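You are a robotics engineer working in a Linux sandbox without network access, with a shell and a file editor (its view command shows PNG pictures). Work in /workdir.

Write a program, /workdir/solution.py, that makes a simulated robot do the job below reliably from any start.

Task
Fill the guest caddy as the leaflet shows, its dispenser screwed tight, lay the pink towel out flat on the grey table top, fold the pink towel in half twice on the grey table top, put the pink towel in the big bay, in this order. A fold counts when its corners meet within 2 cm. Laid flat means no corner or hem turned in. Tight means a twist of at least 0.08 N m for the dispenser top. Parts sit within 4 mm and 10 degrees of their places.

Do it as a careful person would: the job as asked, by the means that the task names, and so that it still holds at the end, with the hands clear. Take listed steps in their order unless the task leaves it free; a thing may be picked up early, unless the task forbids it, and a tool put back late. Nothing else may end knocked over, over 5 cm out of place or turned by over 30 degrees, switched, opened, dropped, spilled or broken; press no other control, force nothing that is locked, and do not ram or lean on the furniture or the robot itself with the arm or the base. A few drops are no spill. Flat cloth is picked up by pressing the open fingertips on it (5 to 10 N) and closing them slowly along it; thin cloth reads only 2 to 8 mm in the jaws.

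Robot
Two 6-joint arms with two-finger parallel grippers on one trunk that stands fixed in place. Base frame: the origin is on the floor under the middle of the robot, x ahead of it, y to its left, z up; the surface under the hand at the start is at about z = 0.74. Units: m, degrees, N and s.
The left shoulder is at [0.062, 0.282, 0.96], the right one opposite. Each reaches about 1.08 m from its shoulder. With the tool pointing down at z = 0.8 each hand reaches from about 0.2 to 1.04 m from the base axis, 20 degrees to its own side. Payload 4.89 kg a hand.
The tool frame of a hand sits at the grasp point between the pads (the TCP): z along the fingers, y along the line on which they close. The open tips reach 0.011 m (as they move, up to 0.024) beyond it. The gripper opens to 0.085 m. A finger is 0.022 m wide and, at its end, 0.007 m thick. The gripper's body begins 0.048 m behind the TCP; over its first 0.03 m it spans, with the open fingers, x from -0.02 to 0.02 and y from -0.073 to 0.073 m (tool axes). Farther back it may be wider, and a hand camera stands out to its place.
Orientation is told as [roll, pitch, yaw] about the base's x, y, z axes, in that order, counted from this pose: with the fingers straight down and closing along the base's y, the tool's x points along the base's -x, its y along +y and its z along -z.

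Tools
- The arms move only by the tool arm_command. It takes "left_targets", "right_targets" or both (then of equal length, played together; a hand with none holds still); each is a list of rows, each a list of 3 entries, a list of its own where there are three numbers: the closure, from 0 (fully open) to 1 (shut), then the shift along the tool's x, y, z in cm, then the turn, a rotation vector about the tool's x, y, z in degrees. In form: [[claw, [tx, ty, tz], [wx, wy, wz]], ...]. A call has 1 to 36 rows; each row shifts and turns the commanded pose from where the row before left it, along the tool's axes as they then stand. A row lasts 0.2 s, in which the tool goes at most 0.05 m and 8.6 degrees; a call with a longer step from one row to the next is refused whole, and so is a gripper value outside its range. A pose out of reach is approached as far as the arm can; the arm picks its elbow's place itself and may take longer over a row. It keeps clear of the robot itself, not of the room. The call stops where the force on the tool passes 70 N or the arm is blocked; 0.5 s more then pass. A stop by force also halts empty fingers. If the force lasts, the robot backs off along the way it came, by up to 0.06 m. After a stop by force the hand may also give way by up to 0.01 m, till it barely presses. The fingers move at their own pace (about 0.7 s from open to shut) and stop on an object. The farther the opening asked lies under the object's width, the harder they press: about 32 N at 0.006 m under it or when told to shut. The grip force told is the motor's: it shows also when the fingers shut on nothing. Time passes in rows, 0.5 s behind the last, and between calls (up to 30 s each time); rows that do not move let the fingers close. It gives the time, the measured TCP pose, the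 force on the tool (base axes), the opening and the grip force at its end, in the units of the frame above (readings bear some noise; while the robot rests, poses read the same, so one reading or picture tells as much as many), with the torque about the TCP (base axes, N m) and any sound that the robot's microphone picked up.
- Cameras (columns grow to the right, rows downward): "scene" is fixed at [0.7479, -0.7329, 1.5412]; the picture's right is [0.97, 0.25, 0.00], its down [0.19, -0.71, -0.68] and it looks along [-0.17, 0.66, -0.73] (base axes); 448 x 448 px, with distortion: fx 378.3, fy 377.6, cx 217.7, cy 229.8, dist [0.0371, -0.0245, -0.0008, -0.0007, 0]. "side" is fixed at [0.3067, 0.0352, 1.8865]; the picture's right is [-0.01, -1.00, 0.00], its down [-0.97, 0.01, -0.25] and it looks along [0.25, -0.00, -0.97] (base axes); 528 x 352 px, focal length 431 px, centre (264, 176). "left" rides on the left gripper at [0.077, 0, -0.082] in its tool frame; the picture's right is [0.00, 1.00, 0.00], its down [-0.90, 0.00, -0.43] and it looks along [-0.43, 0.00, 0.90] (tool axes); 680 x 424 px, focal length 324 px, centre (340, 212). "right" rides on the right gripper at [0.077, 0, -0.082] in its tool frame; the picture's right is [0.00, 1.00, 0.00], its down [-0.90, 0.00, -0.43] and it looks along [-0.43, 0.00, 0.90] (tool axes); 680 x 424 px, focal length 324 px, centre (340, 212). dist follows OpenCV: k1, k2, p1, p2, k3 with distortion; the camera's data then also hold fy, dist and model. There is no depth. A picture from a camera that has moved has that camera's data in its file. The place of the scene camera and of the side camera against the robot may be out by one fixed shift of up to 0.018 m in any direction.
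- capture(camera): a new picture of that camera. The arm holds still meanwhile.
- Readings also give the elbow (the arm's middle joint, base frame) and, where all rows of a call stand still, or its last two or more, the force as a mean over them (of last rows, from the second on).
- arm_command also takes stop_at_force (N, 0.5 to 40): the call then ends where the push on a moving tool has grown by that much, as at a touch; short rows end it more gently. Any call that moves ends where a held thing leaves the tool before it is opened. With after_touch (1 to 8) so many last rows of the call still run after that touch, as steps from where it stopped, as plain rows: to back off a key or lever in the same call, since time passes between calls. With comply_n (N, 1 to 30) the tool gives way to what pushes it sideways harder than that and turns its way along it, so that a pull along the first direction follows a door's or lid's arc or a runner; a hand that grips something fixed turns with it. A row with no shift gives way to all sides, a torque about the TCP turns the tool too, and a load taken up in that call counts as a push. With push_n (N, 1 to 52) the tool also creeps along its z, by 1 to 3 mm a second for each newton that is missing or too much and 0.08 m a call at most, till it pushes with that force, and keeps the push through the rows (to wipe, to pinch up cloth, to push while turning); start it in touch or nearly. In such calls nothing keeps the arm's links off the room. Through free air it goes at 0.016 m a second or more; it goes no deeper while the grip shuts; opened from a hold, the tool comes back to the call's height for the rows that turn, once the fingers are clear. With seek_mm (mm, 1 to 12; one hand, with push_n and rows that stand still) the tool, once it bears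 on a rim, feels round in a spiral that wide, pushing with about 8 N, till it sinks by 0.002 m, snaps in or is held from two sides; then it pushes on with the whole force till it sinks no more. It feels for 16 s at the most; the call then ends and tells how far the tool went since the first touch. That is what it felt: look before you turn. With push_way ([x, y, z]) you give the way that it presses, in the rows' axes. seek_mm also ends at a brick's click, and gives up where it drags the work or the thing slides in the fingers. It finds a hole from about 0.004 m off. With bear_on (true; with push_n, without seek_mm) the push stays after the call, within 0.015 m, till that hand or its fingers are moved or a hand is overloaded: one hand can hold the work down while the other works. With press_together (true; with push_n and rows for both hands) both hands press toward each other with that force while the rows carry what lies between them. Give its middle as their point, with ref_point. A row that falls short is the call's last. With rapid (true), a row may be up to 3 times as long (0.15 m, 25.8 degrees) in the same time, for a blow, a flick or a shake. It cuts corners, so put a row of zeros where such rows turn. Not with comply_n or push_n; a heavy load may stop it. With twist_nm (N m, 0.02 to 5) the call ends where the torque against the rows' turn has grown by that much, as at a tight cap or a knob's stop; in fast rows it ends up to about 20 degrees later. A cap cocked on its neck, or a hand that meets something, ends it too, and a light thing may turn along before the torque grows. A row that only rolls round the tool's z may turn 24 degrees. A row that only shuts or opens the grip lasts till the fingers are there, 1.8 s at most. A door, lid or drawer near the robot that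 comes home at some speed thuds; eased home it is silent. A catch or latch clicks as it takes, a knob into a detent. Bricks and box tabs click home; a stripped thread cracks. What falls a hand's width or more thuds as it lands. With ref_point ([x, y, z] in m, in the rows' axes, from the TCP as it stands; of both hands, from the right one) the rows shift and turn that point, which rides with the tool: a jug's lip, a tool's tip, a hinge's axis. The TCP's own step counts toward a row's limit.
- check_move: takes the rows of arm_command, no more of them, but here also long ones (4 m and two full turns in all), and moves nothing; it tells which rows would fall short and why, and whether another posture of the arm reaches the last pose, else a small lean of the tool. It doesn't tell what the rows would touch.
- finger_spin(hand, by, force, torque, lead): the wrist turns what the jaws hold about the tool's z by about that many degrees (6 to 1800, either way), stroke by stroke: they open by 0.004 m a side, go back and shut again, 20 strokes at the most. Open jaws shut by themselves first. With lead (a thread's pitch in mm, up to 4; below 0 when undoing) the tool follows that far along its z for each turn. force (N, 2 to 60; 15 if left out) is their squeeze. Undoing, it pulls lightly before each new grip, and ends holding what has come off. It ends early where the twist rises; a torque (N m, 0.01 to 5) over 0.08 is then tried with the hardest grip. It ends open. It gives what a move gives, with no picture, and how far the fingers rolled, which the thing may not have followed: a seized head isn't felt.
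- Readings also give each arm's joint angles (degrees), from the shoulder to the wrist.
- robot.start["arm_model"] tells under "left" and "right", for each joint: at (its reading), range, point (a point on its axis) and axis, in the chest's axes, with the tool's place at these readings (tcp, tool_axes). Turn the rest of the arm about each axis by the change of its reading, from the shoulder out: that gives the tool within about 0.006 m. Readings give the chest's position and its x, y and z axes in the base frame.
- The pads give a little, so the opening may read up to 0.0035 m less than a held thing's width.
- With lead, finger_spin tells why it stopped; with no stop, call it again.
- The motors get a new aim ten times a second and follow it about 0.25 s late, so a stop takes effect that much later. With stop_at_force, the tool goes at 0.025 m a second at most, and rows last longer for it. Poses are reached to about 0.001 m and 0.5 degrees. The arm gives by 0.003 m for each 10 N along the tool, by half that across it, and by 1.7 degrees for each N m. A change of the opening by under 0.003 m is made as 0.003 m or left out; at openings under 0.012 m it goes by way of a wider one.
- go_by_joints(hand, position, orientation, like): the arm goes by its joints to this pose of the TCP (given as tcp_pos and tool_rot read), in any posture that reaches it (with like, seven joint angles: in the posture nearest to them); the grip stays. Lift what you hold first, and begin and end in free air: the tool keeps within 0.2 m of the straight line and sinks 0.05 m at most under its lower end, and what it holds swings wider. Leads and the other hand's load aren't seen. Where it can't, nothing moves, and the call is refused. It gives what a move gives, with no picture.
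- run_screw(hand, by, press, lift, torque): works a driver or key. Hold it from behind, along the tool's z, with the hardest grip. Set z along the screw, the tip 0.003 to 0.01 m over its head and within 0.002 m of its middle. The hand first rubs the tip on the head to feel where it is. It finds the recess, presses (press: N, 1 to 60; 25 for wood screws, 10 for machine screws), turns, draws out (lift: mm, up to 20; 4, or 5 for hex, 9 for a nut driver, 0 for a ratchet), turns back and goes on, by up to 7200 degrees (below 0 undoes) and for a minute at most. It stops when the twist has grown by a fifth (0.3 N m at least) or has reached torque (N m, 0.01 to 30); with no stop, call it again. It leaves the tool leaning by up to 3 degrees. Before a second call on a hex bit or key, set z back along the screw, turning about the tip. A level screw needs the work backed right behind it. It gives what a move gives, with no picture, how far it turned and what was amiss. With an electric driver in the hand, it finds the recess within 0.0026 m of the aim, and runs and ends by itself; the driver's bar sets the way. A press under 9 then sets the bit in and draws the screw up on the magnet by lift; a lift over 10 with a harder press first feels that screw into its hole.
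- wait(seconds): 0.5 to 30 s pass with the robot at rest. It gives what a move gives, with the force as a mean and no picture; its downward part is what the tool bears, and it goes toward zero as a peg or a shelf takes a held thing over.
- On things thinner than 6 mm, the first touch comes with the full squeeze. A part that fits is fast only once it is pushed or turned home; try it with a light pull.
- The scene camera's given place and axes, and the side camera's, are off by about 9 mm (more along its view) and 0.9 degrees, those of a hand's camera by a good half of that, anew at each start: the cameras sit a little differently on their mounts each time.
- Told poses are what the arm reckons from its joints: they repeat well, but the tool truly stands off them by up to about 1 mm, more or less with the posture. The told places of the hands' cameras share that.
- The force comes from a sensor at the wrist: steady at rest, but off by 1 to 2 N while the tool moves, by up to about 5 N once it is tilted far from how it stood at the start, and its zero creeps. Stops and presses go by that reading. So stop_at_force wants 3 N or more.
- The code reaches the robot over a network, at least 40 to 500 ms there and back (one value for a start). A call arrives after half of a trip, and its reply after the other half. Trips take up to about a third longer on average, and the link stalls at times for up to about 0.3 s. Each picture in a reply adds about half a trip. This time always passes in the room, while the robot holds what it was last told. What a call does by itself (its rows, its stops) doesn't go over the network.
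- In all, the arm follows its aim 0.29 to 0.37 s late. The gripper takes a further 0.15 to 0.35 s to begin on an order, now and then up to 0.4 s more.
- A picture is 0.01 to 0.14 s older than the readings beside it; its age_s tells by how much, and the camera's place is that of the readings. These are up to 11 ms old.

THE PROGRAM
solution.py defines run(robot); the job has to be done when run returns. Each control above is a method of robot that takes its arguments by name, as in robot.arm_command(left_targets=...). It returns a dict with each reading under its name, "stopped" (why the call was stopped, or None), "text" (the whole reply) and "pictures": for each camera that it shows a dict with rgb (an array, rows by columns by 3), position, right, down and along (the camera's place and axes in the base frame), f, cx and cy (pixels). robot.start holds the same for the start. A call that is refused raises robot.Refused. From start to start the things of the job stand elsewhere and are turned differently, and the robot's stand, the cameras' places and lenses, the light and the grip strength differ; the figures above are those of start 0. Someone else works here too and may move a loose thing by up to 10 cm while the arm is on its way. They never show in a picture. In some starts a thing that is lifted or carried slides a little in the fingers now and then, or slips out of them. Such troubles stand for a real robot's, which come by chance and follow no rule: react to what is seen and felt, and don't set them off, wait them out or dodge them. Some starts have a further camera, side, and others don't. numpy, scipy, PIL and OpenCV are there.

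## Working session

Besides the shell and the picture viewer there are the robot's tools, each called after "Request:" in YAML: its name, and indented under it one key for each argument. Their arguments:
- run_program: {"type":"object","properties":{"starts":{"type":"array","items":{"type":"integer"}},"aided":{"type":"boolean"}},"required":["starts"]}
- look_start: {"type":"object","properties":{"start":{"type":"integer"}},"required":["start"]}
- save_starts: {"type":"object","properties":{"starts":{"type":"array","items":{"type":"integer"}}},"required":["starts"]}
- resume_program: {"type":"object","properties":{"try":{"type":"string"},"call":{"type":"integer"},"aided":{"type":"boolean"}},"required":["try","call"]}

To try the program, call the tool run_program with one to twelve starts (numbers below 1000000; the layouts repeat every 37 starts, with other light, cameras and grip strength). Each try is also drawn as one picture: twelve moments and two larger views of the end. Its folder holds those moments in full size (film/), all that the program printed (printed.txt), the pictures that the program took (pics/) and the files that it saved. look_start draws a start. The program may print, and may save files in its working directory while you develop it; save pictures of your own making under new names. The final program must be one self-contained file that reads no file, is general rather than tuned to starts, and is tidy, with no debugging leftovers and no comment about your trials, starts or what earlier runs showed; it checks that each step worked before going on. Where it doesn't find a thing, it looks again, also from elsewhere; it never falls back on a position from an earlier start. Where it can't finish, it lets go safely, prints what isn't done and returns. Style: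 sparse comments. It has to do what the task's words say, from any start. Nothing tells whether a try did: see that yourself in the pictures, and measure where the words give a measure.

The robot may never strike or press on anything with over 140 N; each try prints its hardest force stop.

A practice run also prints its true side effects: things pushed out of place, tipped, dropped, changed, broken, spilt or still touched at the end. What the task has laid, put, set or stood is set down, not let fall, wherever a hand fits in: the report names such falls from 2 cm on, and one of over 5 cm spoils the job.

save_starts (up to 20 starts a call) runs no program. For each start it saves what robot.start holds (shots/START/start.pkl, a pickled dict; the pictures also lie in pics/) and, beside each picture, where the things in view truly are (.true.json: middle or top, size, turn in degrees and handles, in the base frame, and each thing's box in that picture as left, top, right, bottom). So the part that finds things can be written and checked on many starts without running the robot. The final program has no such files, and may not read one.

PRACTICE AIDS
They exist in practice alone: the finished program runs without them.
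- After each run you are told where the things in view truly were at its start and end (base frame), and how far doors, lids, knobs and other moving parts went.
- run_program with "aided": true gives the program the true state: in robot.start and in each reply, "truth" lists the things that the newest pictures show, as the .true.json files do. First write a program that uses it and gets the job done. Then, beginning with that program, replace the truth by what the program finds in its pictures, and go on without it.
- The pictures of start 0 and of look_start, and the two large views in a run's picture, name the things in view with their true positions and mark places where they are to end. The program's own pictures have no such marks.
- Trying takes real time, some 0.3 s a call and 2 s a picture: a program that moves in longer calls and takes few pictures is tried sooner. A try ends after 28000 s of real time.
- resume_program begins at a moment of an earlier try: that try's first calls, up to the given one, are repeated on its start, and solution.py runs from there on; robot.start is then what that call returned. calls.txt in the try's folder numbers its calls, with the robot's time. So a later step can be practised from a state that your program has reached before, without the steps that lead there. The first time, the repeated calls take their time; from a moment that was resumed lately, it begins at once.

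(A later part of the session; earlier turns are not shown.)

```bash
cd /workdir; cat src/c_view.py src/d_models.py
```

```text
# Hue (degrees in log chroma against the table), its spread, the least and the most saturation.
COLOURS = {
    'green': (-147, 24, 0.075, 9),
    'yellow': (-84, 11, 0.09, 9),
    'board': (-56, 9, 0.2, 9),
    'wood': (-35, 11, 0.11, 9),
    'pink': (-12, 9, 0.2, 9),
    'metal': (-45, 24, 0.04, 0.3),
    'blue': (150, 25, 0.2, 9),
}


def ramp(x, low, high):
    return np.clip((x - low) / (high - low), 0, 1)


def sample(image, uv):
    """Bilinear values of an image at an array of pixel positions."""
    flat = uv.reshape(-1, 2).astype(np.float32)
    n = len(flat)
    flat = np.resize(flat, (n // 1024 + 1, 1024, 2))
    out = cv2.remap(image, flat, None, cv2.INTER_LINEAR, borderMode=cv2.BORDER_CONSTANT)
    return out.reshape((-1,) + image.shape[2:])[:n].reshape(uv.shape[:-1] + image.shape[2:])


CAMERA = Pose([0.077, 0, -0.082], rot([0, -25.4, 0]) @ rz(90))


class View:
    """One picture of a hand camera; mount is that camera's shared correction."""

    def __init__(self, picture, mount, hand, gap):
        self.told = hand @ CAMERA
        self.mount, self.hand, self.gap = mount, hand, gap
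        self.f, self.centre = picture['f'], vec(picture['cx'] - 0.5, picture['cy'] - 0.5)
        logs = np.log(cv2.GaussianBlur(picture['rgb'].astype(np.float32), (0, 0), 0.7) + 8)
        self.size = logs.shape[1::-1]
        self.light = logs.mean(axis=2)
        chroma = np.dstack([logs[..., 0] - logs[..., 1], logs[..., 2] - logs[..., 1]])
        some = chroma[::3, ::3][(self.light[::3, ::3] > 4.2) & (self.light[::3, ::3] < 5.5)]
        counts = np.histogram2d(*some.T, bins=41, range=[[-0.205, 0.205]] * 2)[0]
        grey = np.unravel_index(cv2.GaussianBlur(counts, (0, 0), 1).argmax(), counts.shape)
        self.chroma = chroma - np.float32(mount.setdefault('grey', (vec(*grey) - 20) * 0.01))
        self.saturation, hue = cv2.cartToPolar(self.chroma[..., 0], self.chroma[..., 1], angleInDegrees=True)
        self.hue, self.burnt = hue, ramp(logs[..., 0], math.log(215), math.log(252))
        self.maps = {}
        self.update()

    def update(self):
        self.pose = self.told @ self.mount['fix']
        self.eye = self.pose.p
        self.clear = np.zeros(self.size[::-1], np.float32)
        self.clear[3:-3, 3:-3] = 1
        for piece in finger_outlines(self.gap):
            hull = cv2.convexHull(self.project(self.hand(piece)).astype(np.int32))
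            cv2.fillConvexPoly(self.clear, hull, 0)
            cv2.polylines(self.clear, [hull], True, 0, 11 if self.mount['known'] else 45)

    def project(self, points, pose=None):
        pose = pose or self.pose
        q = (points - pose.p) @ pose.R
        return q[..., :2] * (self.f / np.maximum(q[..., 2:], 0.01)) + self.centre

    def ground(self, uv, z):
        """Where the rays of these pixels meet the level z."""
        uv = (np.asarray(uv, float) - self.centre) / self.f
        rays = np.concatenate([uv, np.ones_like(uv[..., :1])], axis=-1) @ self.pose.R.T
        return self.eye + rays * ((z - self.eye[2]) / np.minimum(rays[..., 2:], -0.05))

    def colour(self, name):
        if name not in self.maps:
            hue, spread, least, most = COLOURS[name]
            off = np.abs((self.hue - hue + 180) % 360 - 180)
            self.maps[name] = (ramp(off, 1.6 * spread, 0.8 * spread) * ramp(self.saturation, 0.6 * least, 1.4 * least)
                               * ramp(self.saturation, 1.2 * most, 0.8 * most) * ramp(self.light, 3.2, 3.6)).astype(np.float32)
            if name == 'pink':
                red, blue = self.chroma[..., 0], self.chroma[..., 1]
                self.maps[name][(self.burnt > 0) & (red - blue > 0.14 - 0.095 * self.burnt) & (red > 0.12 - 0.115 * self.burnt)
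                                & (np.abs(blue + 0.091) < 0.079)] = 1
        return self.maps[name]

    def features(self, name):
        """Brightness, chroma and the share of one colour, in one image."""
        if (name,) not in self.maps:
            self.maps[name,] = np.dstack([self.light, self.chroma, self.colour(name)])
        return self.maps[name,]

    def ridges(self):
        """For eight directions, how near each pixel is to an edge that faces that way."""
        if 'ridges' not in self.maps:
            image = np.dstack([self.light, 1.5 * cv2.GaussianBlur(self.chroma, (0, 0), 0.8)])
            gx, gy = (cv2.Sobel(image, -1, *d, scale=0.25) for d in ((1, 0), (0, 1)))
            xx, yy, xy = ((a * b).sum(axis=2) for a, b in ((gx, gx), (gy, gy), (gx, gy)))
            power = xx + yy + 1e-9
            strength = power / (power + 0.1 ** 2) * self.clear
            maps = []
            for a in np.arange(8) * np.pi / 4:
                facing = (((xx - yy) * math.cos(a) + 2 * xy * math.sin(a)) / power).clip(0) ** 2
                maps.append(cv2.blur(cv2.dilate(strength * facing, np.ones((3, 3), np.uint8)), (3, 3)))
            self.maps['ridges'] = np.array(maps)
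        return self.maps['ridges']

    def sees(self, points):
        return sample(self.clear, self.project(points)) > 0.9


def finger_outlines(gap):
    """Convex outlines of what the gripper's own camera sees of it, in tool axes."""
    tip, y = tip_reach(gap), gap / 2
    pieces = []
    for s in (-1, 1):
        pad = [(y, tip), (y + 0.008, tip), (y + 0.014, tip - 0.02), (y, tip - 0.04), (y + 0.018, tip - 0.04)]
        link = [(y, tip - 0.038), (y + 0.022, tip - 0.038), (0.075, -0.055), (max(0, y - 0.025), -0.055)]
        pieces.append(np.array([(x, s * a, z) for x in (-0.011, 0.011) for a, z in pad]))
        pieces.append(np.array([(x, s * a, z) for x in (-0.016, 0.016) for a, z in link]))
    return pieces


def ring(radius, z=0.0, x=0.0, y=0.0, n=28):
    a = np.arange(n) * 2 * np.pi / n
    return np.c_[x + radius * np.cos(a), y + radius * np.sin(a), np.full(n, z)]


def frame(hx, hy, z=0.0, r=0.0, x=0.0, y=0.0):
    """A rectangle of half sizes hx, hy with corners of radius r, anticlockwise."""
    out = []
    for k, (sx, sy) in enumerate(((1, 1), (-1, 1), (-1, -1), (1, -1))):
        for a in np.linspace(90 * k, 90 * k + 90, 4 if r else 1):
            out.append(vec(x + sx * (hx - r), y + sy * (hy - r), z) + r * heading(a))
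    return np.array(out)


def resample(loop, spacing, along=(0, 0, 0)):
    """Points and tangents on a closed polyline, evenly spaced as seen along a direction."""
    closed = np.vstack([loop, loop[:1]])
    steps = np.diff(closed, axis=0)
    lengths = np.linalg.norm(steps - np.outer(steps @ along, along), axis=1) + 1e-9
    ends = np.cumsum(lengths)
    n = max(6, int(ends[-1] / spacing))
    s = (np.arange(n) + 0.5) * ends[-1] / n
    k = np.searchsorted(ends, s)
    tangents = steps[k] / lengths[k, None]
    return closed[k + 1] - tangents * (ends[k] - s)[:, None], tangents


class Shape:
    """A thing as convex pieces, with rims (loop, step in brightness outward) on its top."""

    def __init__(self, colour, pieces, rims=(), spacing=0.003, trust=1.0):
        self.colour, self.spacing, self.trust = colour, spacing, trust
        self.pieces = [np.vstack(p) for p in pieces]
        self.points = np.vstack(self.pieces)
        self.low, self.high = self.points.min(axis=0), self.points.max(axis=0)
        self.middle = self.points.mean(axis=0)
        self.planes = [np.unique(ConvexHull(p).equations.round(5), axis=0) for p in self.pieces]
        self.rims = [resample(loop, spacing) + (step,) for loop, step in rims]

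    def distance(self, points):
        """About how near the nearest of these points (own axes) comes."""
        near = points[((points > self.low - 0.03) & (points < self.high + 0.03)).all(axis=1)]
        if not len(near):
            return 0.03
        return min((near @ planes[:, :3].T + planes[:, 3]).max(axis=1).min() for planes in self.planes)

    def hides(self, points, eye):
        """Which points (own axes) lie behind the shape as seen from the eye."""
        hidden = np.zeros(len(points), bool)
        for planes in self.planes:
            start = points @ planes[:, :3].T + planes[:, 3] + 0.0006
            slope = (eye - points) @ planes[:, :3].T
            t = -start / np.where(np.abs(slope) < 1e-9, 1e-9, slope)
            enter = np.where(slope < 0, t, 0).max(axis=1)
            hidden |= np.maximum(enter, 0) < np.minimum(np.where(slope >= 0, t, 1).min(axis=1), 1)
        return hidden

    def edges(self, view, pose):
        """Visible edge points (own axes), their outward normals in the picture, and their kind."""
        eye = pose.inverse()(view.eye)
        found = []
        for piece in self.pieces:
            order = cv2.convexHull(view.project(pose(piece)).astype(np.float32), returnPoints=False)[:, 0]
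            points, tangents = resample(piece[order], self.spacing, unit(eye - piece[0]))
            found.append((points, tangents, np.full(len(points), 2)))
        for points, tangents, step in self.rims:
            if eye[2] - points[0, 2] > 0.25 * norm(eye - points[0]):
                found.append((points, -tangents, np.full(len(points), step)))
        points, tangents, kinds = (np.concatenate(x) for x in zip(*found))
        uv = view.project(pose(points))
        along = view.project(pose(points + tangents * 0.001)) - uv
        normals = along[:, ::-1] * [1, -1] / (np.linalg.norm(along, axis=1, keepdims=True) + 1e-9)
        keep = (sample(view.clear, uv) > 0.9) & ~self.hides(points, eye)
        return points[keep], uv[keep], normals[keep], kinds[keep]


def match_edges(shape, pose, view, reach, others=()):
    """For each visible edge point of the model, the best edge in the picture within reach pixels."""
    points, uv, normals, kinds = shape.edges(view, pose)
    for other, place in others:
        back = place.inverse()
        keep = ~other.hides(back(pose(points)), back(view.eye))
        points, uv, normals, kinds = points[keep], uv[keep], normals[keep], kinds[keep]
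    if len(points) < 4:
        return None
    zoom = max(1.0, 0.24 / norm(pose(points[0]) - view.eye))
    wide, reach = reach > 10, reach * zoom
    t = np.arange(-2 * math.ceil(reach) - 2, 2 * math.ceil(reach) + 3) * 0.5
    line = uv[:, None] + normals[:, None] * t[:, None]
    side = normals[:, None, ::-1] * [1.2, -1.2]
    image = view.features(shape.colour)
    profile = (sample(image, line + side) + sample(image, line - side)) / 2
    step, t = profile[:, 4:] - profile[:, :-4], t[2:-2]
    polarity = np.where(np.abs(kinds) == 1, kinds, 0)[:, None]
    light = np.where(polarity != 0, np.maximum(step[..., 0] * polarity, 0), np.abs(step[..., 0]))
    outline = (kinds == 2)[:, None]
    strength = (np.where(outline, 0.5, 1) * light + 1.5 * np.hypot(step[..., 1], step[..., 2])
                - np.where(outline, 0.3, 0) * step[..., 3]).clip(0)
    if wide:
        strength = (-0.5 * step[..., 3] * outline).clip(0)
    strength *= sample(view.clear, line[:, 2:-2]) > 0.9
    best = (np.sqrt(strength) * np.exp(-0.5 * (t / (1.2 * reach)) ** 2)).argmax(axis=1).clip(1, len(t) - 2)
    rows = np.arange(len(best))
    for _ in range(2):
        best = (best + np.array([strength[rows, best + d] for d in (-1, 0, 1)]).argmax(axis=0) - 1).clip(1, len(t) - 2)
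    a, b, c = (strength[rows, best + d] for d in (-1, 0, 1))
    offset = t[best] + 0.5 * (0.5 * (a - c) / np.minimum(a - 2 * b + c, -1e-6)).clip(-1, 1)
    trust = np.where(kinds == 2, shape.trust, 1)
    return points, uv + normals * offset[:, None], normals / zoom, b ** 2 / (b ** 2 + 0.1 ** 2) * trust, offset / zoom, trust


def fit(shape, pose, views, reaches, loose, others=(), axes=np.eye(3), mount=None):
    """Move a model until its edges lie on those of the pictures.

    loose is the pose's expected error along and about the axes; with mount, that camera's place is fitted too.
    """
    scale = np.array(tuple(loose) + ((0.005,) * 3 + (0.6,) * 3 if mount else ()))
    middle = pose(shape.middle)
    first = mount['fix'] if mount else None

    def unpack(x):
        x = x * scale
        turn = rot(axes @ x[3:6])
        moved = Pose(middle + turn @ (pose.p - middle) + axes @ x[:3], turn @ pose.R)
        return moved, first @ Pose(x[6:9], rot(x[9:])) if mount else None

    def residuals(x, matches):
        moved, fix = unpack(x)
        return np.concatenate([((v.project(moved(m[0]), v.told @ fix if v.mount is mount else None) - m[1]) * m[2]).sum(1)
                               for v, m in matches])

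    x = np.zeros(len(scale))
    for reach in reaches:
        matches = [(v, match_edges(shape, unpack(x)[0], v, reach, others)) for v in views]
        matches = [(v, m) for v, m in matches if m]
        if not matches:
            break
        weight = np.concatenate([m[3] for _, m in matches])
        r = residuals(x, matches)
        J = np.array([residuals(x + 0.01 * e, matches) - r for e in np.eye(len(x))]).T / 0.01
        dx = np.zeros(len(x))
        for _ in range(5):
            w = 0.25 * weight / (1 + ((r + J @ dx) / (0.3 * reach)) ** 2) ** 2 / max(1, reach / 3) ** 2
            dx = -np.linalg.solve(J.T @ (J * w[:, None]) + np.eye(len(x)), J.T @ (w * r) + x)
        x = x + dx
        if mount:
            mount['fix'] = unpack(x)[1]
            for v in views:
                v.update()
    return unpack(x)[0]


def support(shape, pose, views, others=()):
    """The share of the model's visible edges that the pictures bear out."""
    matches = [m for m in (match_edges(shape, pose, v, 2, others) for v in views) if m]
    if not matches:
        return 0.0
    weight, offset, trust = (np.concatenate([m[k] for m in matches]) for k in (3, 4, 5))
    return float((weight * np.exp(-0.5 * offset ** 2)).sum() / (trust.sum() + 8))


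# Models stand on z = 0 with their long side along x. The pump's z = 0 is its collar's lower edge, x its spout.
WELL_Y, FLOOR = 0.0967, 0.006
WELL_X = {'bottle': 0.0944, 'jar': 0.0141, 'holder': -0.0769}
BAY_Y = -0.0442


def block(hx, hy, low, high, r=0.0, bevel=0.0, y=0.0):
    levels = [(low, bevel), (low + 0.3 * bevel, 0.3 * bevel), (low + bevel, 0),
              (high - bevel, 0), (high - 0.3 * bevel, 0.3 * bevel), (high, bevel)]
    return [frame(hx - d, hy - d, z, r and max(r - d, 0.0005), y=y) for z, d in (levels if bevel else levels[::5])]


def rod(radius, low, high, x=0.0, y=0.0, n=28):
    return [ring(radius, z, x, y, n) for z in (low, high)]


CADDY = Shape('wood', [block(0.13, 0.0958, 0, 0.0293, y=-0.0442), block(0.13, 0.046, 0, 0.0153, y=0.094)],
              [(frame(0.1235, 0.0893, 0.0293, y=-0.0442), 0),
               (frame(0.0265, 0.0265, 0.0153, x=WELL_X['bottle'], y=WELL_Y), 0),
               (ring(0.0285, 0.0153, WELL_X['jar'], WELL_Y), 0),
               (frame(0.0435, 0.0295, 0.0153, x=WELL_X['holder'], y=WELL_Y), 0)], 0.008)
WALLS = Shape('wood', [block(0.13, 0.046, 0, 0.0153, y=0.094), block(0.13, 0.14, 0, FLOOR)]
              + [block(0.13, 0.0035, 0, 0.0293, y=y) for y in (-0.1365, 0.0481)]
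              + [[p + (x, 0, 0) for p in block(0.0035, 0.0958, 0, 0.0293, y=-0.0442)] for x in (-0.1265, 0.1265)])
EASEL = Shape('metal', [[np.array([(x, y, z) for y in (-0.21, 0.21) for x, z in ((0, 0), (0.153, 0.265), (0.2, 0))])]])
BOARD = Shape('board', [block(0.16, 0.085, 0, 0.0085)], spacing=0.006)
POST = Shape('board', [rod(0.011, 0, 0.085, 0.1, 0.045, 12)])
SPOUT = [p @ rot([0, 90, 0]).T + [0, 0, 0.0377] for p in rod(0.0031, 0.005, 0.032, n=10)]
SHAPES = {
    'bottle': Shape('green', [block(0.025, 0.025, 0, 0.0797, 0.005, 0.005), rod(0.0119, 0.078, 0.091)],
                    [(ring(0.0119, 0.091), -1), (ring(0.0085, 0.091), 1)], trust=0.7),
    'pump': Shape('metal', [rod(0.0159, 0, 0.0167, n=20), rod(0.0041, 0.016, 0.032, n=10), rod(0.0096, 0.0315, 0.0428, n=16),
                            SPOUT, rod(0.0028, -0.0607, 0.001, n=10)], spacing=0.0025),
    'jar': Shape('green', [rod(0.027, 0, 0.06)], [(ring(0.027, 0.06), -1), (ring(0.0234, 0.06), 1)], trust=0.7),
    'lid': Shape('wood', [rod(0.0269, 0.0074, 0.0134), rod(0.0073, 0.0124, 0.029, n=16), rod(0.022, 0, 0.008)],
                 [(ring(0.025, 0.0134), 0), (ring(0.0058, 0.029), 0)]),
    'holder': Shape('green', [block(0.0418, 0.0278, 0, 0.022, 0.0074)], [(frame(0.0388, 0.0248, 0.022, 0.0045), 1)]),
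    'soap': Shape('yellow', [block(0.0353, 0.0214, 0, 0.03, 0.006, 0.005)]),
}
# The ways a part may lie: its turn from upright, and the yaw after which it looks the same.
RESTS = {
    'bottle': [((0, 0, 0), 90), ((0, 90, 0), 360)],
    'pump': [((103, 0, 0), 360), ((-103, 0, 0), 360)],
    'jar': [((0, 0, 0), 1), ((0, 90, 0), 360)],
    'lid': [((0, 0, 0), 1)],
    'holder': [((0, 0, 0), 180)],
    'soap': [((0, 0, 0), 180), ((90, 0, 0), 180)],
}
```

```bash
cd /workdir; cat src/d_search.py src/g_outline.py
```

```text
MIDDLE = {'bottle': 0.045, 'pump': 0.012, 'jar': 0.03, 'lid': 0.012, 'holder': 0.011, 'soap': 0.015}


def lattice(low, high, step):
    xs, ys = (np.arange(a, b + 1e-9, step) for a, b in zip(low, high))
    return np.dstack(np.meshgrid(xs, ys, indexing='ij'))


def colour_map(views, colour, cells, z):
    """The mean share of a colour that the views show at these places on the level z."""
    points = np.dstack([cells, np.full(cells.shape[:2], z)])
    total, weight = 0, 0.3
    for v in views:
        uv = v.project(points)
        w = sample(v.clear, uv) * ((v.eye[2] - z) / np.linalg.norm(points - v.eye, axis=2)) ** 4
        total, weight = total + w * sample(v.colour(colour), uv), weight + w
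    return np.float32(total / weight)


def peaks(heat, cells, apart, least, most):
    heat, found = heat.copy(), []
    while len(found) < most and heat.max() > least:
        found.append(cells[np.unravel_index(heat.argmax(), heat.shape)])
        heat[np.linalg.norm(cells - found[-1], axis=2) < apart] = 0
    return found


def best_views(views, p, n):
    """The views that show the place p and its surroundings best."""
    around = p + np.vstack([ring(0.04, n=8), ring(0.015, 0.03, n=4)])
    rated = [(v.sees(around).mean() ** 2 * unit(v.eye - p)[2] / norm(v.eye - p), k) for k, v in enumerate(views)]
    return [views[k] for rate, k in sorted(rated, reverse=True)[:n] if rate > 0.3]


def slide(shape, pose, views, shifts):
    """How well the model's edges and colour fit the pictures at each of these shifts."""
    total, count = np.zeros(len(shifts)), 30
    middle = pose(shape.middle)
    for v in views:
        _, uv, normals, kinds = shape.edges(v, pose)
        moves = v.project(middle + shifts) - v.project(middle)
        width, height = v.size
        base = np.rint(moves) @ [1, width]

        def look(image, places, layer=0):
            index = (np.rint(places) @ [1, width] + layer * width * height)[None] + base[:, None]
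            return image.take(index.astype(int), mode='clip').sum(axis=1)

        facing = np.rint(np.arctan2(normals[:, 1], normals[:, 0]) * 8 / np.pi) % 8
        uv_out, out = uv[kinds == 2], 3 * normals[kinds == 2]
        colour = v.colour(shape.colour)
        total += look(v.ridges(), uv, facing) + 0.5 * (look(colour, uv_out - out) - look(colour, uv_out + out))
        count += len(uv)
    return total / count


def guesses(name, spot, views, span=0.027):
    """Likely poses of a part near a spot, with their scores."""
    shape, found = SHAPES[name], []
    shifts = lattice((-span, -span), (span, span), 0.003).reshape(-1, 2) @ np.eye(2, 3)
    for turn, period in RESTS[name]:
        best = (0, None)
        for yaw in range(0, period, 10):
            R = rz(yaw) @ rot(turn)
            z = TABLE + 0.004 - (shape.points @ R[2]).min()
            pose = Pose(at(spot - R[:2, 2] * MIDDLE[name], z), R)
            scores = slide(shape, pose, views, shifts)
            if scores.max() > best[0]:
                best = (scores.max(), Pose(pose.p + shifts[scores.argmax()], R))
        if best[1]:
            found.append(best)
    return found


def find_slab(views, shape, low, high):
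    """The rough pose of the caddy or the board, from its colour."""
    cells = lattice(low, high, 0.005)
    share = colour_map(views, shape.colour, cells, TABLE + 0.7 * shape.high[2])
    best = (0.3, None)
    for yaw in range(-24, 25, 3):
        beyond = (np.abs(lattice((-0.22, -0.22), (0.22, 0.22), 0.005) @ rz(yaw)[:2, :2]) - shape.high[:2]).max(axis=2)
        inside, outside = (beyond < 0) & (beyond > -0.05), (beyond > 0) & (beyond < 0.025)
        heat = cv2.filter2D(share, -1, inside / inside.sum() - outside / outside.sum(), borderType=cv2.BORDER_CONSTANT)
        if heat.max() > best[0]:
            best = (heat.max(), Pose(at(cells[np.unravel_index(heat.argmax(), heat.shape)], TABLE), rz(yaw)))
    return best[1]


def find_leaflet(views, low, high):
    """The middle of the leaflet's foot, from the bright margin along its foot and sides."""
    feet = lattice(low, high, 0.006).reshape(-1, 2) @ np.eye(2, 3) + TABLE * UP
    slope = vec(0.5, 0, 0.866)
    edge = [(vec(0, y, 0), slope * 0.005, vec(-0.006, 0, 0)) for y in np.linspace(-0.19, 0.19, 12)]
    edge += [(slope * d + (0, s * 0.21, 0), vec(0, -s * 0.005, 0), vec(0, s * 0.007, 0))
             for s in (-1, 1) for d in (0.02, 0.05, 0.08, 0.11)]
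    pairs = np.array([(p + inward, p + outward) for p, inward, outward in edge])
    best = (0.25, None)
    for yaw in np.arange(-21, 22, 3):
        total, count = 0, 8
        for v in views:
            uv = v.project(feet[:, None, None] + pairs @ rz(yaw).T)
            light, seen = sample(v.light, uv), sample(v.clear, uv).min(axis=2)
            pale = sample(v.saturation, uv[:, :, 0]) < 0.15
            total = total + (seen * pale * ramp(light[..., 0] - light[..., 1], 0.02, 0.15)).sum(axis=1)
            count = count + 0.5 * seen.sum(axis=1) + 3
        scores = total / count
        if scores.max() > best[0]:
            best = (scores.max(), Pose(feet[scores.argmax()] - 0.005 * heading(yaw), rz(yaw)))
    return best[1]


def polish(name, pose, views, others=()):
    """Fit a part freely; the pump, which leans in many ways, from several first poses."""
    shape, starts = SHAPES[name], [pose]
    if name == 'pump' and pose.tilt > 60:
        across = unit(np.cross(UP, pose.R[:, 2]))
        starts += [Pose(pose.p, rot(across * a) @ pose.R @ rz(b)) for a, b in ((-14, 0), (16, 0), (0, 20), (0, -20))]
    fits = [fit(shape, q, views, (7, 5, 4, 3, 2), (0.008, 0.008, 0.005, 8, 8, 10), others) for q in starts]
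    return max(((support(shape, q, views, others), q) for q in fits), key=lambda f: f[0])


def fit_resting(name, pose, views, level, others=()):
    """Fit a part on the assumption that it rests on a level surface."""
    shape = SHAPES[name]
    for reaches in ((8, 6, 4), (3, 2)):
        if name == 'pump':
            R = rot(unit(np.cross(UP, pose.R[:, 2])) * (102.7 - pose.tilt)) @ pose.R
            low = (shape.pieces[0] @ R[2]).min()
            axes, loose = np.c_[unit(at(R[:, 2], 0)), unit(np.cross(UP, R[:, 2])), UP], (0.005, 0.005, 0.0005, 2, 0.7, 6)
            R = max((R @ rz(a) for a in range(-24, 25, 8)), key=lambda Q: support(shape, Pose(pose.p, Q), views[-1:]))
        else:
            k = np.abs(pose.R[2]).argmax()
            axis = pose.R[:, k] * np.sign(pose.R[2, k])
            R = rot(unit(np.cross(axis, UP)) * angle(axis, UP)) @ pose.R
            low = (shape.points @ R[2]).min()
            axes, loose = np.eye(3), (0.005, 0.005, 0.0005, 0.3, 0.3, 6)
        p = pose(0, 0, MIDDLE[name]) - R[:, 2] * MIDDLE[name]
        pose = fit(shape, Pose(at(p, level - low), R), views, reaches, loose, others, axes)
    return support(shape, pose, views, others), pose


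LONG, SHORT = 0.412, 0.27
CLOTH = TABLE + 0.003


class Corner:
    def __init__(self, tip, inward, fault):
        self.tip, self.inward, self.fault = tip, inward, fault


class Outline:
    """The towel's border in one picture, taken to lie on the level z."""

    def __init__(self, view, z=CLOTH):
        self.view = view
        mask = np.uint8(view.colour('pink') * view.clear > 0.5)
        mask = cv2.medianBlur(cv2.morphologyEx(mask, cv2.MORPH_CLOSE, np.ones((3, 3), np.uint8)), 3)
        blobs = [b for b in cv2.findContours(mask, cv2.RETR_EXTERNAL, cv2.CHAIN_APPROX_NONE)[0] if cv2.contourArea(b) > 1500]
        if not blobs:
            raise Failed('the towel is not to be seen')
        loop = view.ground(gaussian_filter1d(max(blobs, key=cv2.contourArea)[:, 0].astype(float), 1.2, axis=0, mode='wrap'), z)
        area = np.cross(loop, np.roll(loop, -1, axis=0))[:, 2].sum() / 2
        self.points = resample(loop if area > 0 else loop[::-1], 0.002)[0]
        self.share, self.middle = abs(area) / (LONG * SHORT), self.points.mean(axis=0)
        self.real = sample(cv2.erode(view.clear, np.ones((7, 7), np.uint8)), view.project(self.points)) > 0.9
        self.whole = self.real.mean() > 0.98
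        behind, ahead = (np.roll(self.points, n, axis=0) - self.points for n in (10, -10))
        inner = np.degrees(np.arctan2(np.cross(ahead, behind)[:, 2], (ahead * behind).sum(axis=1))) % 360
        sharpest = (inner < 135) & (inner == minimum_filter1d(inner, 21, mode='wrap'))
        self.corners = [self.corner(k) for k in np.flatnonzero(sharpest & (minimum_filter1d(self.real, 15, mode='wrap') > 0))]

    def corner(self, k):
        """The corner at a border point; its fault tells how unlike a corner of the hem it looks."""
        lines, crooked = [], 0
        for s in (1, -1):
            arm = self.points.take(k + s * np.arange(3, 20), axis=0, mode='wrap')
            middle = arm.mean(axis=0)
            _, sizes, axes = np.linalg.svd(arm - middle)
            lines.append((middle, axes[0] * np.sign(axes[0] @ (arm[-1] - arm[0]))))
            crooked += sizes[1] / 4
        (p, a), (q, b) = lines
        meet = p + a * np.linalg.lstsq(np.c_[a, -b], q - p, rcond=None)[0][0]
        blunt = norm(meet - self.points[k])
        inward = unit(np.cross(UP, a - b) + a + b)
        return Corner(meet if blunt < 0.005 else self.points[k], inward, abs(angle(a, b) - 90) / 20 + blunt / 0.006 + crooked / 0.002)

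    def awkwardness(self, corner, way):
        """Low for a clean corner that stands out from the heap, if possible this way."""
        return corner.fault + angle(corner.inward, self.middle - corner.tip) / 45 - (corner.tip - self.middle) @ way / 0.08

    def tip(self, way):
        """The corner that stands out farthest this way."""
        k = np.where(self.real, self.points @ way, -9).argmax()
        near = [c for c in self.corners if norm(c.tip - self.points[k]) < 0.02]
        return min(near, key=lambda c: c.fault) if near else self.corner(k)

    def seam(self, start, way):
        """How clearly an edge runs on over the cloth from a place, about this way."""
        along, across = np.arange(0.012, 0.075, 0.002)[:, None, None], np.arange(-0.012, 0.0121, 0.001)[:, None]
        best = 0
        for turn in range(-14, 15, 2):
            d = rz(turn) @ way
            light = sample(self.view.light, self.view.project(start + along * d + across * np.cross(UP, d)))
            sharp = light - gaussian_filter1d(light, 3, axis=1)
            best = max(best, np.abs(np.median(sharp, axis=0))[5:-5].max())
        return best

    def right_flap_on_top(self):
        """Of the towel doubled along its diagonal, which flap lies uppermost."""
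        right, left = self.tip(heading(-25)), self.tip(heading(25))
        between = self.points[(self.points[:, 1] > right.tip[1]) & (self.points[:, 1] < left.tip[1]) & self.real
                              & (self.points[:, 0] > min(left.tip[0], right.tip[0]) - 0.09)]
        if len(between) < 15:
            return True
        notch = between[((between - right.tip) @ np.cross(left.tip - right.tip, UP)).argmin()]
        return self.seam(notch, unit(notch - right.tip)) > self.seam(notch, unit(notch - left.tip))

    def box(self):
        """The enclosing rectangle: its pose, with x away from the robot, and its half sizes."""
        centre, size, turn = cv2.minAreaRect(np.float32(self.points[:, :2]))
        yaw = wrap(turn, 90)
        return Pose(at(centre, self.middle[2]), rz(yaw)), vec(*size[::1 if round((turn - yaw) / 90) % 2 == 0 else -1]) / 2

    def four(self):
        """The corners nearest to those of the rectangle: far left, near left, near right, far right."""
        pose, half = self.box()
        return [self.tip(pose.R @ unit(np.sign(p))) for p in frame(*half)]

    def is_flat(self):
        corners = self.four()
        tips = np.array([c.tip for c in corners])
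        sides = np.linalg.norm(tips - np.roll(tips, -1, axis=0), axis=1) / (SHORT, LONG, SHORT, LONG)
        return (self.whole and (np.abs(sides - 1) < (0.04, 0.055) * 2).all() and max(c.fault for c in corners) < 2.2 and self.share > 0.99)

    def is_oblong(self, least, most):
        """Whether it fills a rectangle of a size between these."""
        size = 2 * self.box()[1]
        return self.whole and (size > least).all() and (size < most).all() and self.share * LONG * SHORT > 0.905 * size.prod()
```

```bash
cd /workdir; cat src/h_towel.py
```

```text
AWAY, LEFT = vec(1, 0, 0), vec(0, 1, 0)
HANG, ZONE = 0.235, 0.47
HEM, ASIDE, BITE = 0.008, 0.018, 0.044


class Bite:
    """A pinch near a tip of the cloth, which lies this way from it.

    At an edge the outer finger starts at the offset and closes inward; with no offset both close on the tip itself.
    The tool may lean about the closing line, tilt so that the outer finger scoops under a thick edge,
    and recline as it lays the cloth down, so that the layers do not shear.
    """

    def __init__(self, tip, way, inward, offset, yaw, opening, layers=1, lean=0, tilt=0, recline=0):
        self.tip, self.inward, self.offset, self.yaw, self.lean, self.tilt = tip, inward, offset, yaw, lean, tilt
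        self.twist, self.opening, self.layers, self.recline = yaw - bearing(way), opening, layers, recline

    @property
    def travel(self):
        """The tool's way while it closes."""
        return rot(np.cross(UP, self.inward) * self.tilt) @ self.inward * self.opening / 2 * (self.offset is not None)

    def pose(self, hand):
        height = 0.0035 * self.layers + 0.006 + abs(self.lean) / 6000 - self.travel[2] / 2
        tips = at(self.tip if self.offset is None else self.tip + self.offset + self.travel, TABLE + height)
        R = rot(np.cross(self.inward, UP) * self.tilt) @ rot(self.inward * self.lean) @ tool(self.yaw)
        R = hand.eased(tips + 0.02 * UP, R, self.inward)
        return Pose(tips - R[:, 2] * tip_reach(self.opening), R)

    def carried(self, hand, tips, way, most=0):
        """The tool's pose when the cloth leaves the jaws this way, reclined by so much at the most."""
        R = rot(np.cross(way, UP) * min(self.recline, most)) @ rot(way * self.lean) @ tool(bearing(way) + self.twist)
        R = hand.eased(tips - R[:, 2] * tip_reach(0), R)
        return Pose(tips + abs(self.lean) / 6000 * UP - R[:, 2] * tip_reach(0), R)


class Handling(Job):
    """Looking at, pinching and carrying cloth."""

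    def tips(self, hand):
        return hand.pose(0, 0, tip_reach(hand.gap))

    def holds(self, hand):
        return hand.claw > 0.99 and hand.gap > 0.001

    def way(self, hand):
        """The way that the cloth leaves the jaws."""
        return heading(yaw_of(hand.R) - hand.bite.twist)

    def carry(self, *stations, step=0.04):
        """Take hands through stations, each {hand: (finger tips, way that the cloth leaves the jaws)}."""
        paths, last = {h: [] for h in stations[0]}, {h: h.pose for h in stations[0]}
        for station in stations:
            goals = {h: h.bite.carried(h, *place) for h, place in station.items()}
            shares = (0.5, 1) if max(norm(rotvec(last[h].R.T @ q.R)) for h, q in goals.items()) > 40 else (1,)
            for h, q in goals.items():
                paths[h] += [(s.p, s.R) for s in h.sweep(last[h], q, shares)]
            last = goals
        stop = self.body.play(paths, step=step)
        if 'held thing' in (stop or '') and min(h.gap for h in paths) > 0.002:
            log('carry on', stop[:80])  #D
            nearest = np.argmin(sum(np.linalg.norm([p for p, _ in path] - h.p, axis=1) for h, path in paths.items()))
            stop = self.body.play({h: path[nearest:] for h, path in paths.items()}, step=step)
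        for h in paths: show(self.body, 'carry', h, last[h].p)  #D
        if stop or min(h.gap for h in paths) < 0.001:
            raise Failed(f'the towel was lost or caught ({stop})')

    def raised(self, hands, *heights):
        """Stations straight above the hands."""
        return [{h: (self.tips(h) + z * UP, self.way(h)) for h in hands} for z in heights]

    def hover(self, goals):
        """Take hands to poses through the free air over the table; an idle hand makes way."""
        for h in self.hands:
            if h not in goals and not self.holds(h) and norm(h.p - self.rest(h).p) > 0.02:
                goals[h] = (self.rest(h), 0.0)
        paths = {}
        for h, (goal, claw) in goals.items():
            level = max(min(h.p[2], goal.p[2]), TABLE + (0.14 if norm((goal.p - h.p)[:2]) > 0.06 else 0))
            crossing = max(h.p[1], goal.p[1]) > self.room.caddy.p[1] - 0.02
            paths[h] = [(at(q.p, max(q.p[2], level, TABLE + 0.23 * (crossing and q.p[1] > self.room.caddy.p[1] - 0.17))), q.R, claw)
                        for q in h.sweep(h.pose, goal, (0, 0.33, 0.67, 1))] + [(goal.p, goal.R)]
        stop = self.body.play(paths) if paths else None
        if stop == 'it fell short':
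            stop = [self.body.play({h: paths[h][1:]}) for h in sorted(paths, key=lambda h: h.p[0]) * 2][-1]
        if stop:
            raise Failed(f'the arm stopped on its way ({stop})')

    def outline(self, hand, target, distance, z=CLOTH, yaw=0, pitches=(16, 6, -4, 26, -14, -24)):
        """Look down on the towel; the target appears just above the fingers."""
        poses = [aimed(at(target, TABLE) + 0.21 * distance * heading(yaw), tool(yaw, pitch), distance) for pitch in pitches]
        self.hover({hand: (next((q for q in poses if hand.reaches(q)), poses[2]), 0.0)})
        outline = Outline(self.look(hand), z)
        towel_log(outline)  #D
        return outline

    def can_pinch(self, hand, bite):
        try:
            pose = bite.pose(hand)
        except Failed:
            return False
        cloud = pose(gripper_cloud(bite.opening))
        return (self.room.clearance(cloud[cloud[:, 2] > TABLE + 0.02]) > 0.002
                and (not self.holds(self.other(hand)) or self.body.apart({hand: pose + 0.06 * UP}) > 0.02))

    def handiest(self, hand, tip, way, later, choices, opening, layers=1):
        """Of the choices (way to close, offset), the best pinch for cloth that is to lie another way later; or None."""
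        bites = [Bite(tip, way, inward, offset, bearing(inward) + side, opening, layers) for inward, offset in choices for side in (90, -90)]
        bites.sort(key=lambda b: wrap(b.yaw - hand.swing(tip)) ** 2 + 2 * wrap(bearing(later) + b.twist + 15 * hand.sign) ** 2)
        return next((b for b in bites if self.can_pinch(hand, b)), None)

    def bite(self, hand, corner, later, partner=None):
        """A pinch at a corner. Cloth buckles best along a hem; if possible, that toward a partner corner."""
        hems = [rz(turn) @ corner.inward for turn in (45, -45)]
        choices = [(a, HEM * a + ASIDE * b) for a, b in (hems, hems[::-1])]
        first = [] if partner is None else [max(choices, key=lambda c: c[0] @ (partner - corner.tip))]
        return (self.handiest(hand, corner.tip, corner.inward, later, first, BITE)
                or self.handiest(hand, corner.tip, corner.inward, later, choices, BITE))

    def close(self, bites, press):
        """Shut the pressed fingers slowly; cloth that buckles away from a pad may interrupt that."""
        for _ in range(5):
            shares = np.r_[np.linspace(0, 1, math.ceil(max(h.gap for h in bites) / 0.0052) + 1)[1:], 1, 1]
            stop = self.body.play({h: [(h.p + t * b.travel * h.gap / b.opening, None, claw_for((1 - t) * h.gap)) for t in shares]
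                                   for h, b in bites.items()}, push_n=press)
            if stop: log('close', stop[:60], [h.gap for h in bites])  #D
            if 'held thing' not in (stop or ''):
                break
        return stop

    def pinch(self, bites):
        """Press the open finger tips on the cloth and close them along it; returns the hands that missed."""
        starts = {h: b.pose(h) for h, b in bites.items()}
        press = 7 if max(b.layers for b in bites.values()) == 1 else 10
        self.hover({h: (q + 0.03 * UP, claw_for(bites[h].opening)) for h, q in starts.items()})
        stop = self.body.play({h: [(q.p + 0.008 * UP,), (q.p,)] for h, q in starts.items()}, step=0.012)
        stop = stop or self.body.play({h: [(None,)] * 6 for h in bites}, push_n=press)
        stop = stop or self.close(bites, press)
        for h, b in bites.items():
            h.bite = b
            show(self.body, 'pinch %.0f c%d' % (b.opening * 1000, which(b.tip)), h, starts[h].p); log('  at', h.side[0], self.tips(h) * 1000)  #D
        missed = [h for h, b in bites.items() if stop or not 0.0007 + 0.0015 * b.layers < h.gap < 0.01 + 0.005 * b.layers]
        if missed:
            self.release(missed)
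        return missed

    def take(self, bites):
        """Pinch up the cloth; a hand that misses looks again and bites wider."""
        if not all(bites.values()):
            raise Failed('the cloth is out of reach')
        for _ in range(3):
            bites = {h: bites[h] for h in self.pinch(bites)}
            if not bites:
                return
            for h, b in bites.items():
                b.opening = min(b.opening + 0.009, 0.08)
                if b.offset is not None and b.layers == 1:
                    corners = self.outline(h, b.tip + 0.02 * AWAY, 0.28).corners
                    b.tip = min([c.tip for c in corners if norm(c.tip - b.tip) < 0.04] or [b.tip], key=lambda p: norm(p - b.tip))
                    b.offset = b.offset + 0.003 * b.inward
        raise Failed('the cloth could not be pinched')

    def release(self, hands, cramped=False):
        """Open by the outer finger, so that the pinched ridge falls flat, and lift off."""
        paths = {}
        for h in hands:
            wider = 0.022 if cramped else h.bite.opening - h.gap
            out = unit(at(h.R[:, 1], 0)) * np.sign(wrap(h.bite.yaw - bearing(h.bite.inward))) * wider / 2
            away = [t * out + z * UP for t, z in (((1, 0.02), (1, 0.06)) if cramped else ((1.3, 0.02), (1.4, 0.06))
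                                                  if h.bite.offset is not None else ((1.5, 0.004), (1.9, 0.012), (1.9, 0.06)))]
            if h.bite.recline and abs(h.R[2, 1]) > 0.28:
                wider, out = 0.018, h.R[:, 1] * np.sign(h.R[2, 1]) * 0.009
                away = [out - 0.028 * unit(at(h.R[:, 2], 0)) + z * UP for z in (0.006, 0.02, 0.06)]
            paths[h] = [(h.p + t * out, None, claw_for(h.gap + t * wider)) for t in (0.25, 0.5, 0.75, 1, 1, 1)]
            paths[h] += [(h.p + away[min(k, len(away) - 1)],) for k in range(3)]
        self.body.play(paths, step=0.021)

    def drop(self, in_place=False):
        """Set down what is still held of the towel, drawn out so that a corner shows, or in place if it lies there already."""
        held, c = [h for h in self.hands if self.holds(h)], self.centre
        if held and in_place and max(self.tips(h)[2] for h in held) < TABLE + 0.035:
            self.release(held)
            held = []
        if len(held) == 2:
            self.release([self.right])
        self.hover({})
        if held:
            hand, way = held[0], -held[0].sign * LEFT
            self.carry(*self.raised([hand], 0.03), *[{hand: (c + d * way + z * UP, way)} for d, z in
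                                                     ((0.1, 0.36), (0.17, 0.36), (0.14, 0.28), (0.02, 0.15), (-0.13, 0.025))])
            self.release([hand])

    def nudge(self, hand, face, way, shift):
        """Slide a thing along by pushing on its face with the flanks of both fingers."""
        p = face - 0.011 * way + (0.003 + tip_reach(0.085)) * UP
        R = hand.eased(p, tool(bearing(way) % 180), AWAY)
        self.hover({hand: (Pose(p - 0.008 * way + 0.04 * UP, R), 0.0)})
        self.body.go(hand, (p - 0.008 * way,), step=0.014)
        self.body.go(hand, (p + shift * way,), step=0.005, stop_at_force=25)
        show(self.body, 'nudge', hand)  #D
        moved = (hand.p - p) @ way * way
        self.body.go(hand, (hand.p - 0.006 * way,), (hand.p - 0.006 * way + 0.06 * UP,))
        return moved

    def free_band(self):
        """The levels y between which the table is free of the board and the caddy."""
        return self.room.board(0, 0.085, 0)[1], self.room.caddy(vec(-1, 1)[:, None] * (0.13, 0, 0) - (0, 0.14, 0))[:, 1].min()

    def ease_caddy(self):
        """Where the towel would be cramped, slide the empty caddy aside a little."""
        room, (low, high) = self.room, self.free_band()
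        shift = min(ZONE - 0.03 - high + low, 0.035)
        if shift > 0.008:
            room.caddy += self.nudge(self.left, room.caddy(0, 0.0446, FLOOR + 0.005), room.caddy.R[:, 1], shift)

    def make_room(self):
        """Slide the board aside a little and mark out where the towel is to lie."""
        room, (low, high) = self.room, self.free_band()
        shift = min(ZONE - high + low, 0.04)
        if shift > 0.008:
            room.board = Pose(room.board.p + self.nudge(self.right, room.board(0, 0.085, 0), -room.caddy.R[:, 1], shift), room.caddy.R)
        low, high = self.free_band()
        self.near, self.far = room.caddy.p[0] - 0.18, room.caddy.p[0] + 0.15
        if room.leaflet:
            foot = room.leaflet(np.linspace(-0.21, 0.21, 15)[:, None] * LEFT)
            self.far = min(foot[foot[:, 1] < high + 0.02, 0], default=self.far)
        x = min(self.far - SHORT / 2 - 0.045, max(0.49, (self.near + self.far) / 2))
        self.centre = vec(x, min(max((low + high) / 2, high - ZONE / 2), high - LONG / 2 - 0.016), TABLE)
        log('zone', self.near, self.far, low, high, self.centre, shift)  #D


class Spreading(Handling):
    """Laying the towel out flat."""

    def stretch(self):
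        """Draw the hands apart till the cloth between them is taut; returns its length."""
        n = min(34, int((0.49 - norm(self.tips(self.left) - self.tips(self.right))) / 0.007))
        rows = {h.side + '_targets': [[1.0, (h.R.T @ LEFT * h.sign * d).tolist(), [0, 0, 0]] for d in [0.35] * max(n, 1) + [-0.4]] for h in self.hands}
        self.body.call('arm_command', **rows, stop_at_force=3.5, after_touch=1)
        if min(h.gap for h in self.hands) < 0.001:
            raise Failed('the towel slipped')
        return norm(self.tips(self.left) - self.tips(self.right))

    def lift(self, x, z, ways):
        """Raise the two held corners side by side and pull the cloth between them taut."""
        apart = np.clip(norm(self.tips(self.left) - self.tips(self.right)), 0.26, 0.39)
        self.carry({h: (self.tips(h) + 0.05 * UP - h.sign * 0.005 * LEFT, self.way(h)) for h in self.hands},
                   {h: (vec(x, self.centre[1] + h.sign * apart / 2, z), way) for h, way in zip(self.hands, ways)})
        return self.stretch()

    def drape(self, start, end, hang, ways, low):
        """Lay the hanging cloth down so that it trails from the level x = start to the hands at x = end."""
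        s = np.sign(end - start)
        path = [(start, hang + 0.02), (start + s * 0.035, hang - 0.015), (end - s * 0.4 * hang, 0.45 * hang + low),
                (end - s * 0.035, 0.02 + low), (end - s * 0.01, low + 0.002), (end, low)]
        aside = min(0, self.free_band()[1] - 0.03 - self.tips(self.left)[1])
        self.carry(*[{h: (vec(x, self.tips(h)[1] + aside, TABLE + z), way) for h, way in zip(self.hands, ways)} for x, z in path], step=0.025)

    def lay_edge(self, s):
        """With the corners of a long edge in the hands, lift the towel and lay it out; s = 1 lays away from the robot."""
        ways = [unit(vec(-s, -h.sign, 0)) for h in self.hands]
        start = np.clip(self.centre[0] - s * (SHORT / 2 + 0.07), max(self.near - 0.03, 0.27), self.far)
        length = self.lift(start, TABLE + HANG + 0.05, ways)
        log('edge length', length, [round(wrap(h.bite.twist + bearing(w), 180)) for h, w in zip(self.hands, ways)])  #D
        peek(self)  #D
        self.drape(start, self.centre[0] + s * (SHORT / 2 - 0.035), HANG, ways, 0.008)
        self.release(self.hands)

    def let_corner_go(self, hand):
        way = -hand.sign * LEFT
        self.carry({hand: (at(self.tips(hand), TABLE + 0.012) + 0.035 * way, way)})
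        self.release([hand])

    def first_corner(self, heap):
        """Pinch a corner that stands out from the heap, with whichever hand suits; returns that hand."""
        options = [(heap.awkwardness(c, heading(55 * h.sign)) + 1.5 * (h is self.right) + sum(0.7 for p in self.bitten if norm(p - c.tip) < 0.03), h, c)
                   for h in self.hands for c in heap.corners + [heap.tip(heading(a)) for a in range(0, 360, 60)]]
        for _, hand, corner in sorted(options, key=lambda o: o[0]):
            bite = self.bite(hand, corner, -hand.sign * LEFT)
            if bite:
                self.bitten.append(corner.tip)
                self.take({hand: bite})
                return hand
        raise Failed('no corner is within reach')

    def trail(self, hand):
        """Hang the towel from the held corner and drag it till a clean corner trails behind; returns that."""
        way, c = -hand.sign * LEFT, self.centre
        for turn in (0, 45, -45):
            self.hover({})
            self.carry(*self.raised([hand], 0.03, 0.1), {hand: (c + 0.15 * way + 0.51 * UP, rz(turn) @ way)})
            if turn:
                beat = (hand.R.T @ (7.5 * UP - 6 * way))
                self.body.call('arm_command', **{hand.side + '_targets': [[1.0, (beat * s).tolist(), [0, 0, 0]] for s in (1, -1, 0) * 3 + (0,)]}, rapid=True)
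            self.carry(*[{hand: (c + way * d + z * UP, rz(turn) @ way)} for d, z in ((0.13, 0.46), (0.07, 0.41), (-0.1, 0.34), (-0.27, 0.27))])
            outline = self.outline(self.other(hand), c + 0.06 * way, 0.36)
            last = outline.tip(way)
            log('last', norm(last.tip - self.tips(hand)))  #D
            if norm(last.tip - self.tips(hand)) < 0.335:
                raise Failed('what is held is no corner')
            corners = [q for q in outline.corners if (last.tip - q.tip) @ way < 0.09 and (q.tip - self.tips(hand)) @ way > 0.19]
            corner = min(corners + [last], key=lambda q: q.fault + (last.tip - q.tip) @ way / 0.2 + angle(q.inward, -way) / 200)
            log('trailing', corner.tip, corner.fault, norm(corner.tip - self.tips(hand)))  #D
            if corner.fault < 1.15:
                break
        return corner

    def open_out(self, heap):
        """From any corner: get hold of a long edge, if need be by way of a diagonal, and lay that out."""
        hand, c, ways = self.first_corner(heap), self.centre, (-LEFT, LEFT)
        other, corner = self.other(hand), self.trail(hand)
        self.take({other: self.bite(other, corner, hand.sign * LEFT)})
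        s = np.sign(np.cross(self.tips(hand) - corner.tip, corner.inward)[2]) * hand.sign
        length = self.lift(c[0], TABLE + 0.28, ways)
        log('diagonal', length, s)  #D
        peek(self)  #D
        if length < 0.398:
            return self.lay_edge(s)
        start = min(self.far - 0.035, c[0] + 0.15)
        self.drape(start, start - 0.25, 0.21, ways, 0.045)
        self.take_flap(vec(start - 0.11, c[1], 0))

    def take_flap(self, flaps):
        """Of the towel doubled along its diagonal, take the upper flap by its long edge and lay it out."""
        hand = self.left
        self.let_corner_go(hand)
        outline = self.outline(hand, flaps + 0.07 * LEFT - 0.03 * AWAY, 0.38)
        if outline.right_flap_on_top():
            log('right flap')  #D
            corner = self.outline(hand, flaps + (-0.09, 0.16, 0), 0.3).tip(heading(115))
            self.take({hand: self.bite(hand, corner, unit(vec(-1, -1, 0)), corner.tip + heading(-70))})
            hand = self.right
            self.let_corner_go(hand)
            outline = self.outline(hand, flaps - 0.05 * LEFT, 0.33)
        held = self.tips(self.other(hand))
        tips = [c for c in outline.corners if c.inward[0] < -0.6 and c.fault < 3] or [outline.tip(heading(18 * hand.sign))]
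        corner = min(tips, key=lambda c: abs(norm(c.tip - held) - 0.36))
        self.take({hand: self.bite(hand, corner, unit(vec(-1, -hand.sign, 0)), held)})
        self.lay_edge(1)

    def take_long_edge(self, outline, last):
        """Pinch two corners that bound a long edge, rather not that held last; returns which way to lay it, or 0."""
        pairs, slack = [], 1.8 if outline.share > 0.75 else 1
        for a in outline.corners:
            for b in outline.corners:
                along = a.tip - b.tip
                off = abs(angle(a.inward, -along) - 45) + abs(angle(b.inward, along) - 45)
                if (along[1] > 0.25 and abs(norm(along) - LONG) < 0.023 * slack and max(a.fault, b.fault) < 1.4 * slack and off < 28 * slack
                        and np.cross(along, a.inward)[2] * np.cross(along, b.inward)[2] > 0):
                    pairs.append((a.fault + b.fault + off / 20 + abs(norm(along) - LONG) / 0.01 + 1.5 * last * -a.inward[0], a, b))
        for _, a, b in sorted(pairs, key=lambda p: p[0]):
            s = np.sign(np.cross(a.tip - b.tip, a.inward)[2])
            bites = {h: self.bite(h, c, vec(-s, -h.sign, 0), d.tip) for h, c, d in zip(self.hands, (a, b), (b, a))}
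            if all(bites.values()):
                self.take(bites)
                return s
        return 0

    def spread(self):
        """Work on the towel till it lies flat; returns its outline, or None."""
        self.bitten, s = [], 0
        while self.rounds < 30:
            self.rounds += 1
            try:
                outline = self.outline(self.right, self.centre, 0.52)
                if outline.is_flat():
                    return outline
                if NOW[0] > V.get('limit', 1e9): break  #D
                s = outline.share > 0.55 and self.take_long_edge(outline, s)
                self.lay_edge(s) if s else self.open_out(outline)
            except Failed as trouble:
                print(f'towel: {trouble}')
                log('FAILED', trouble)  #D
                self.drop()
        return None
```

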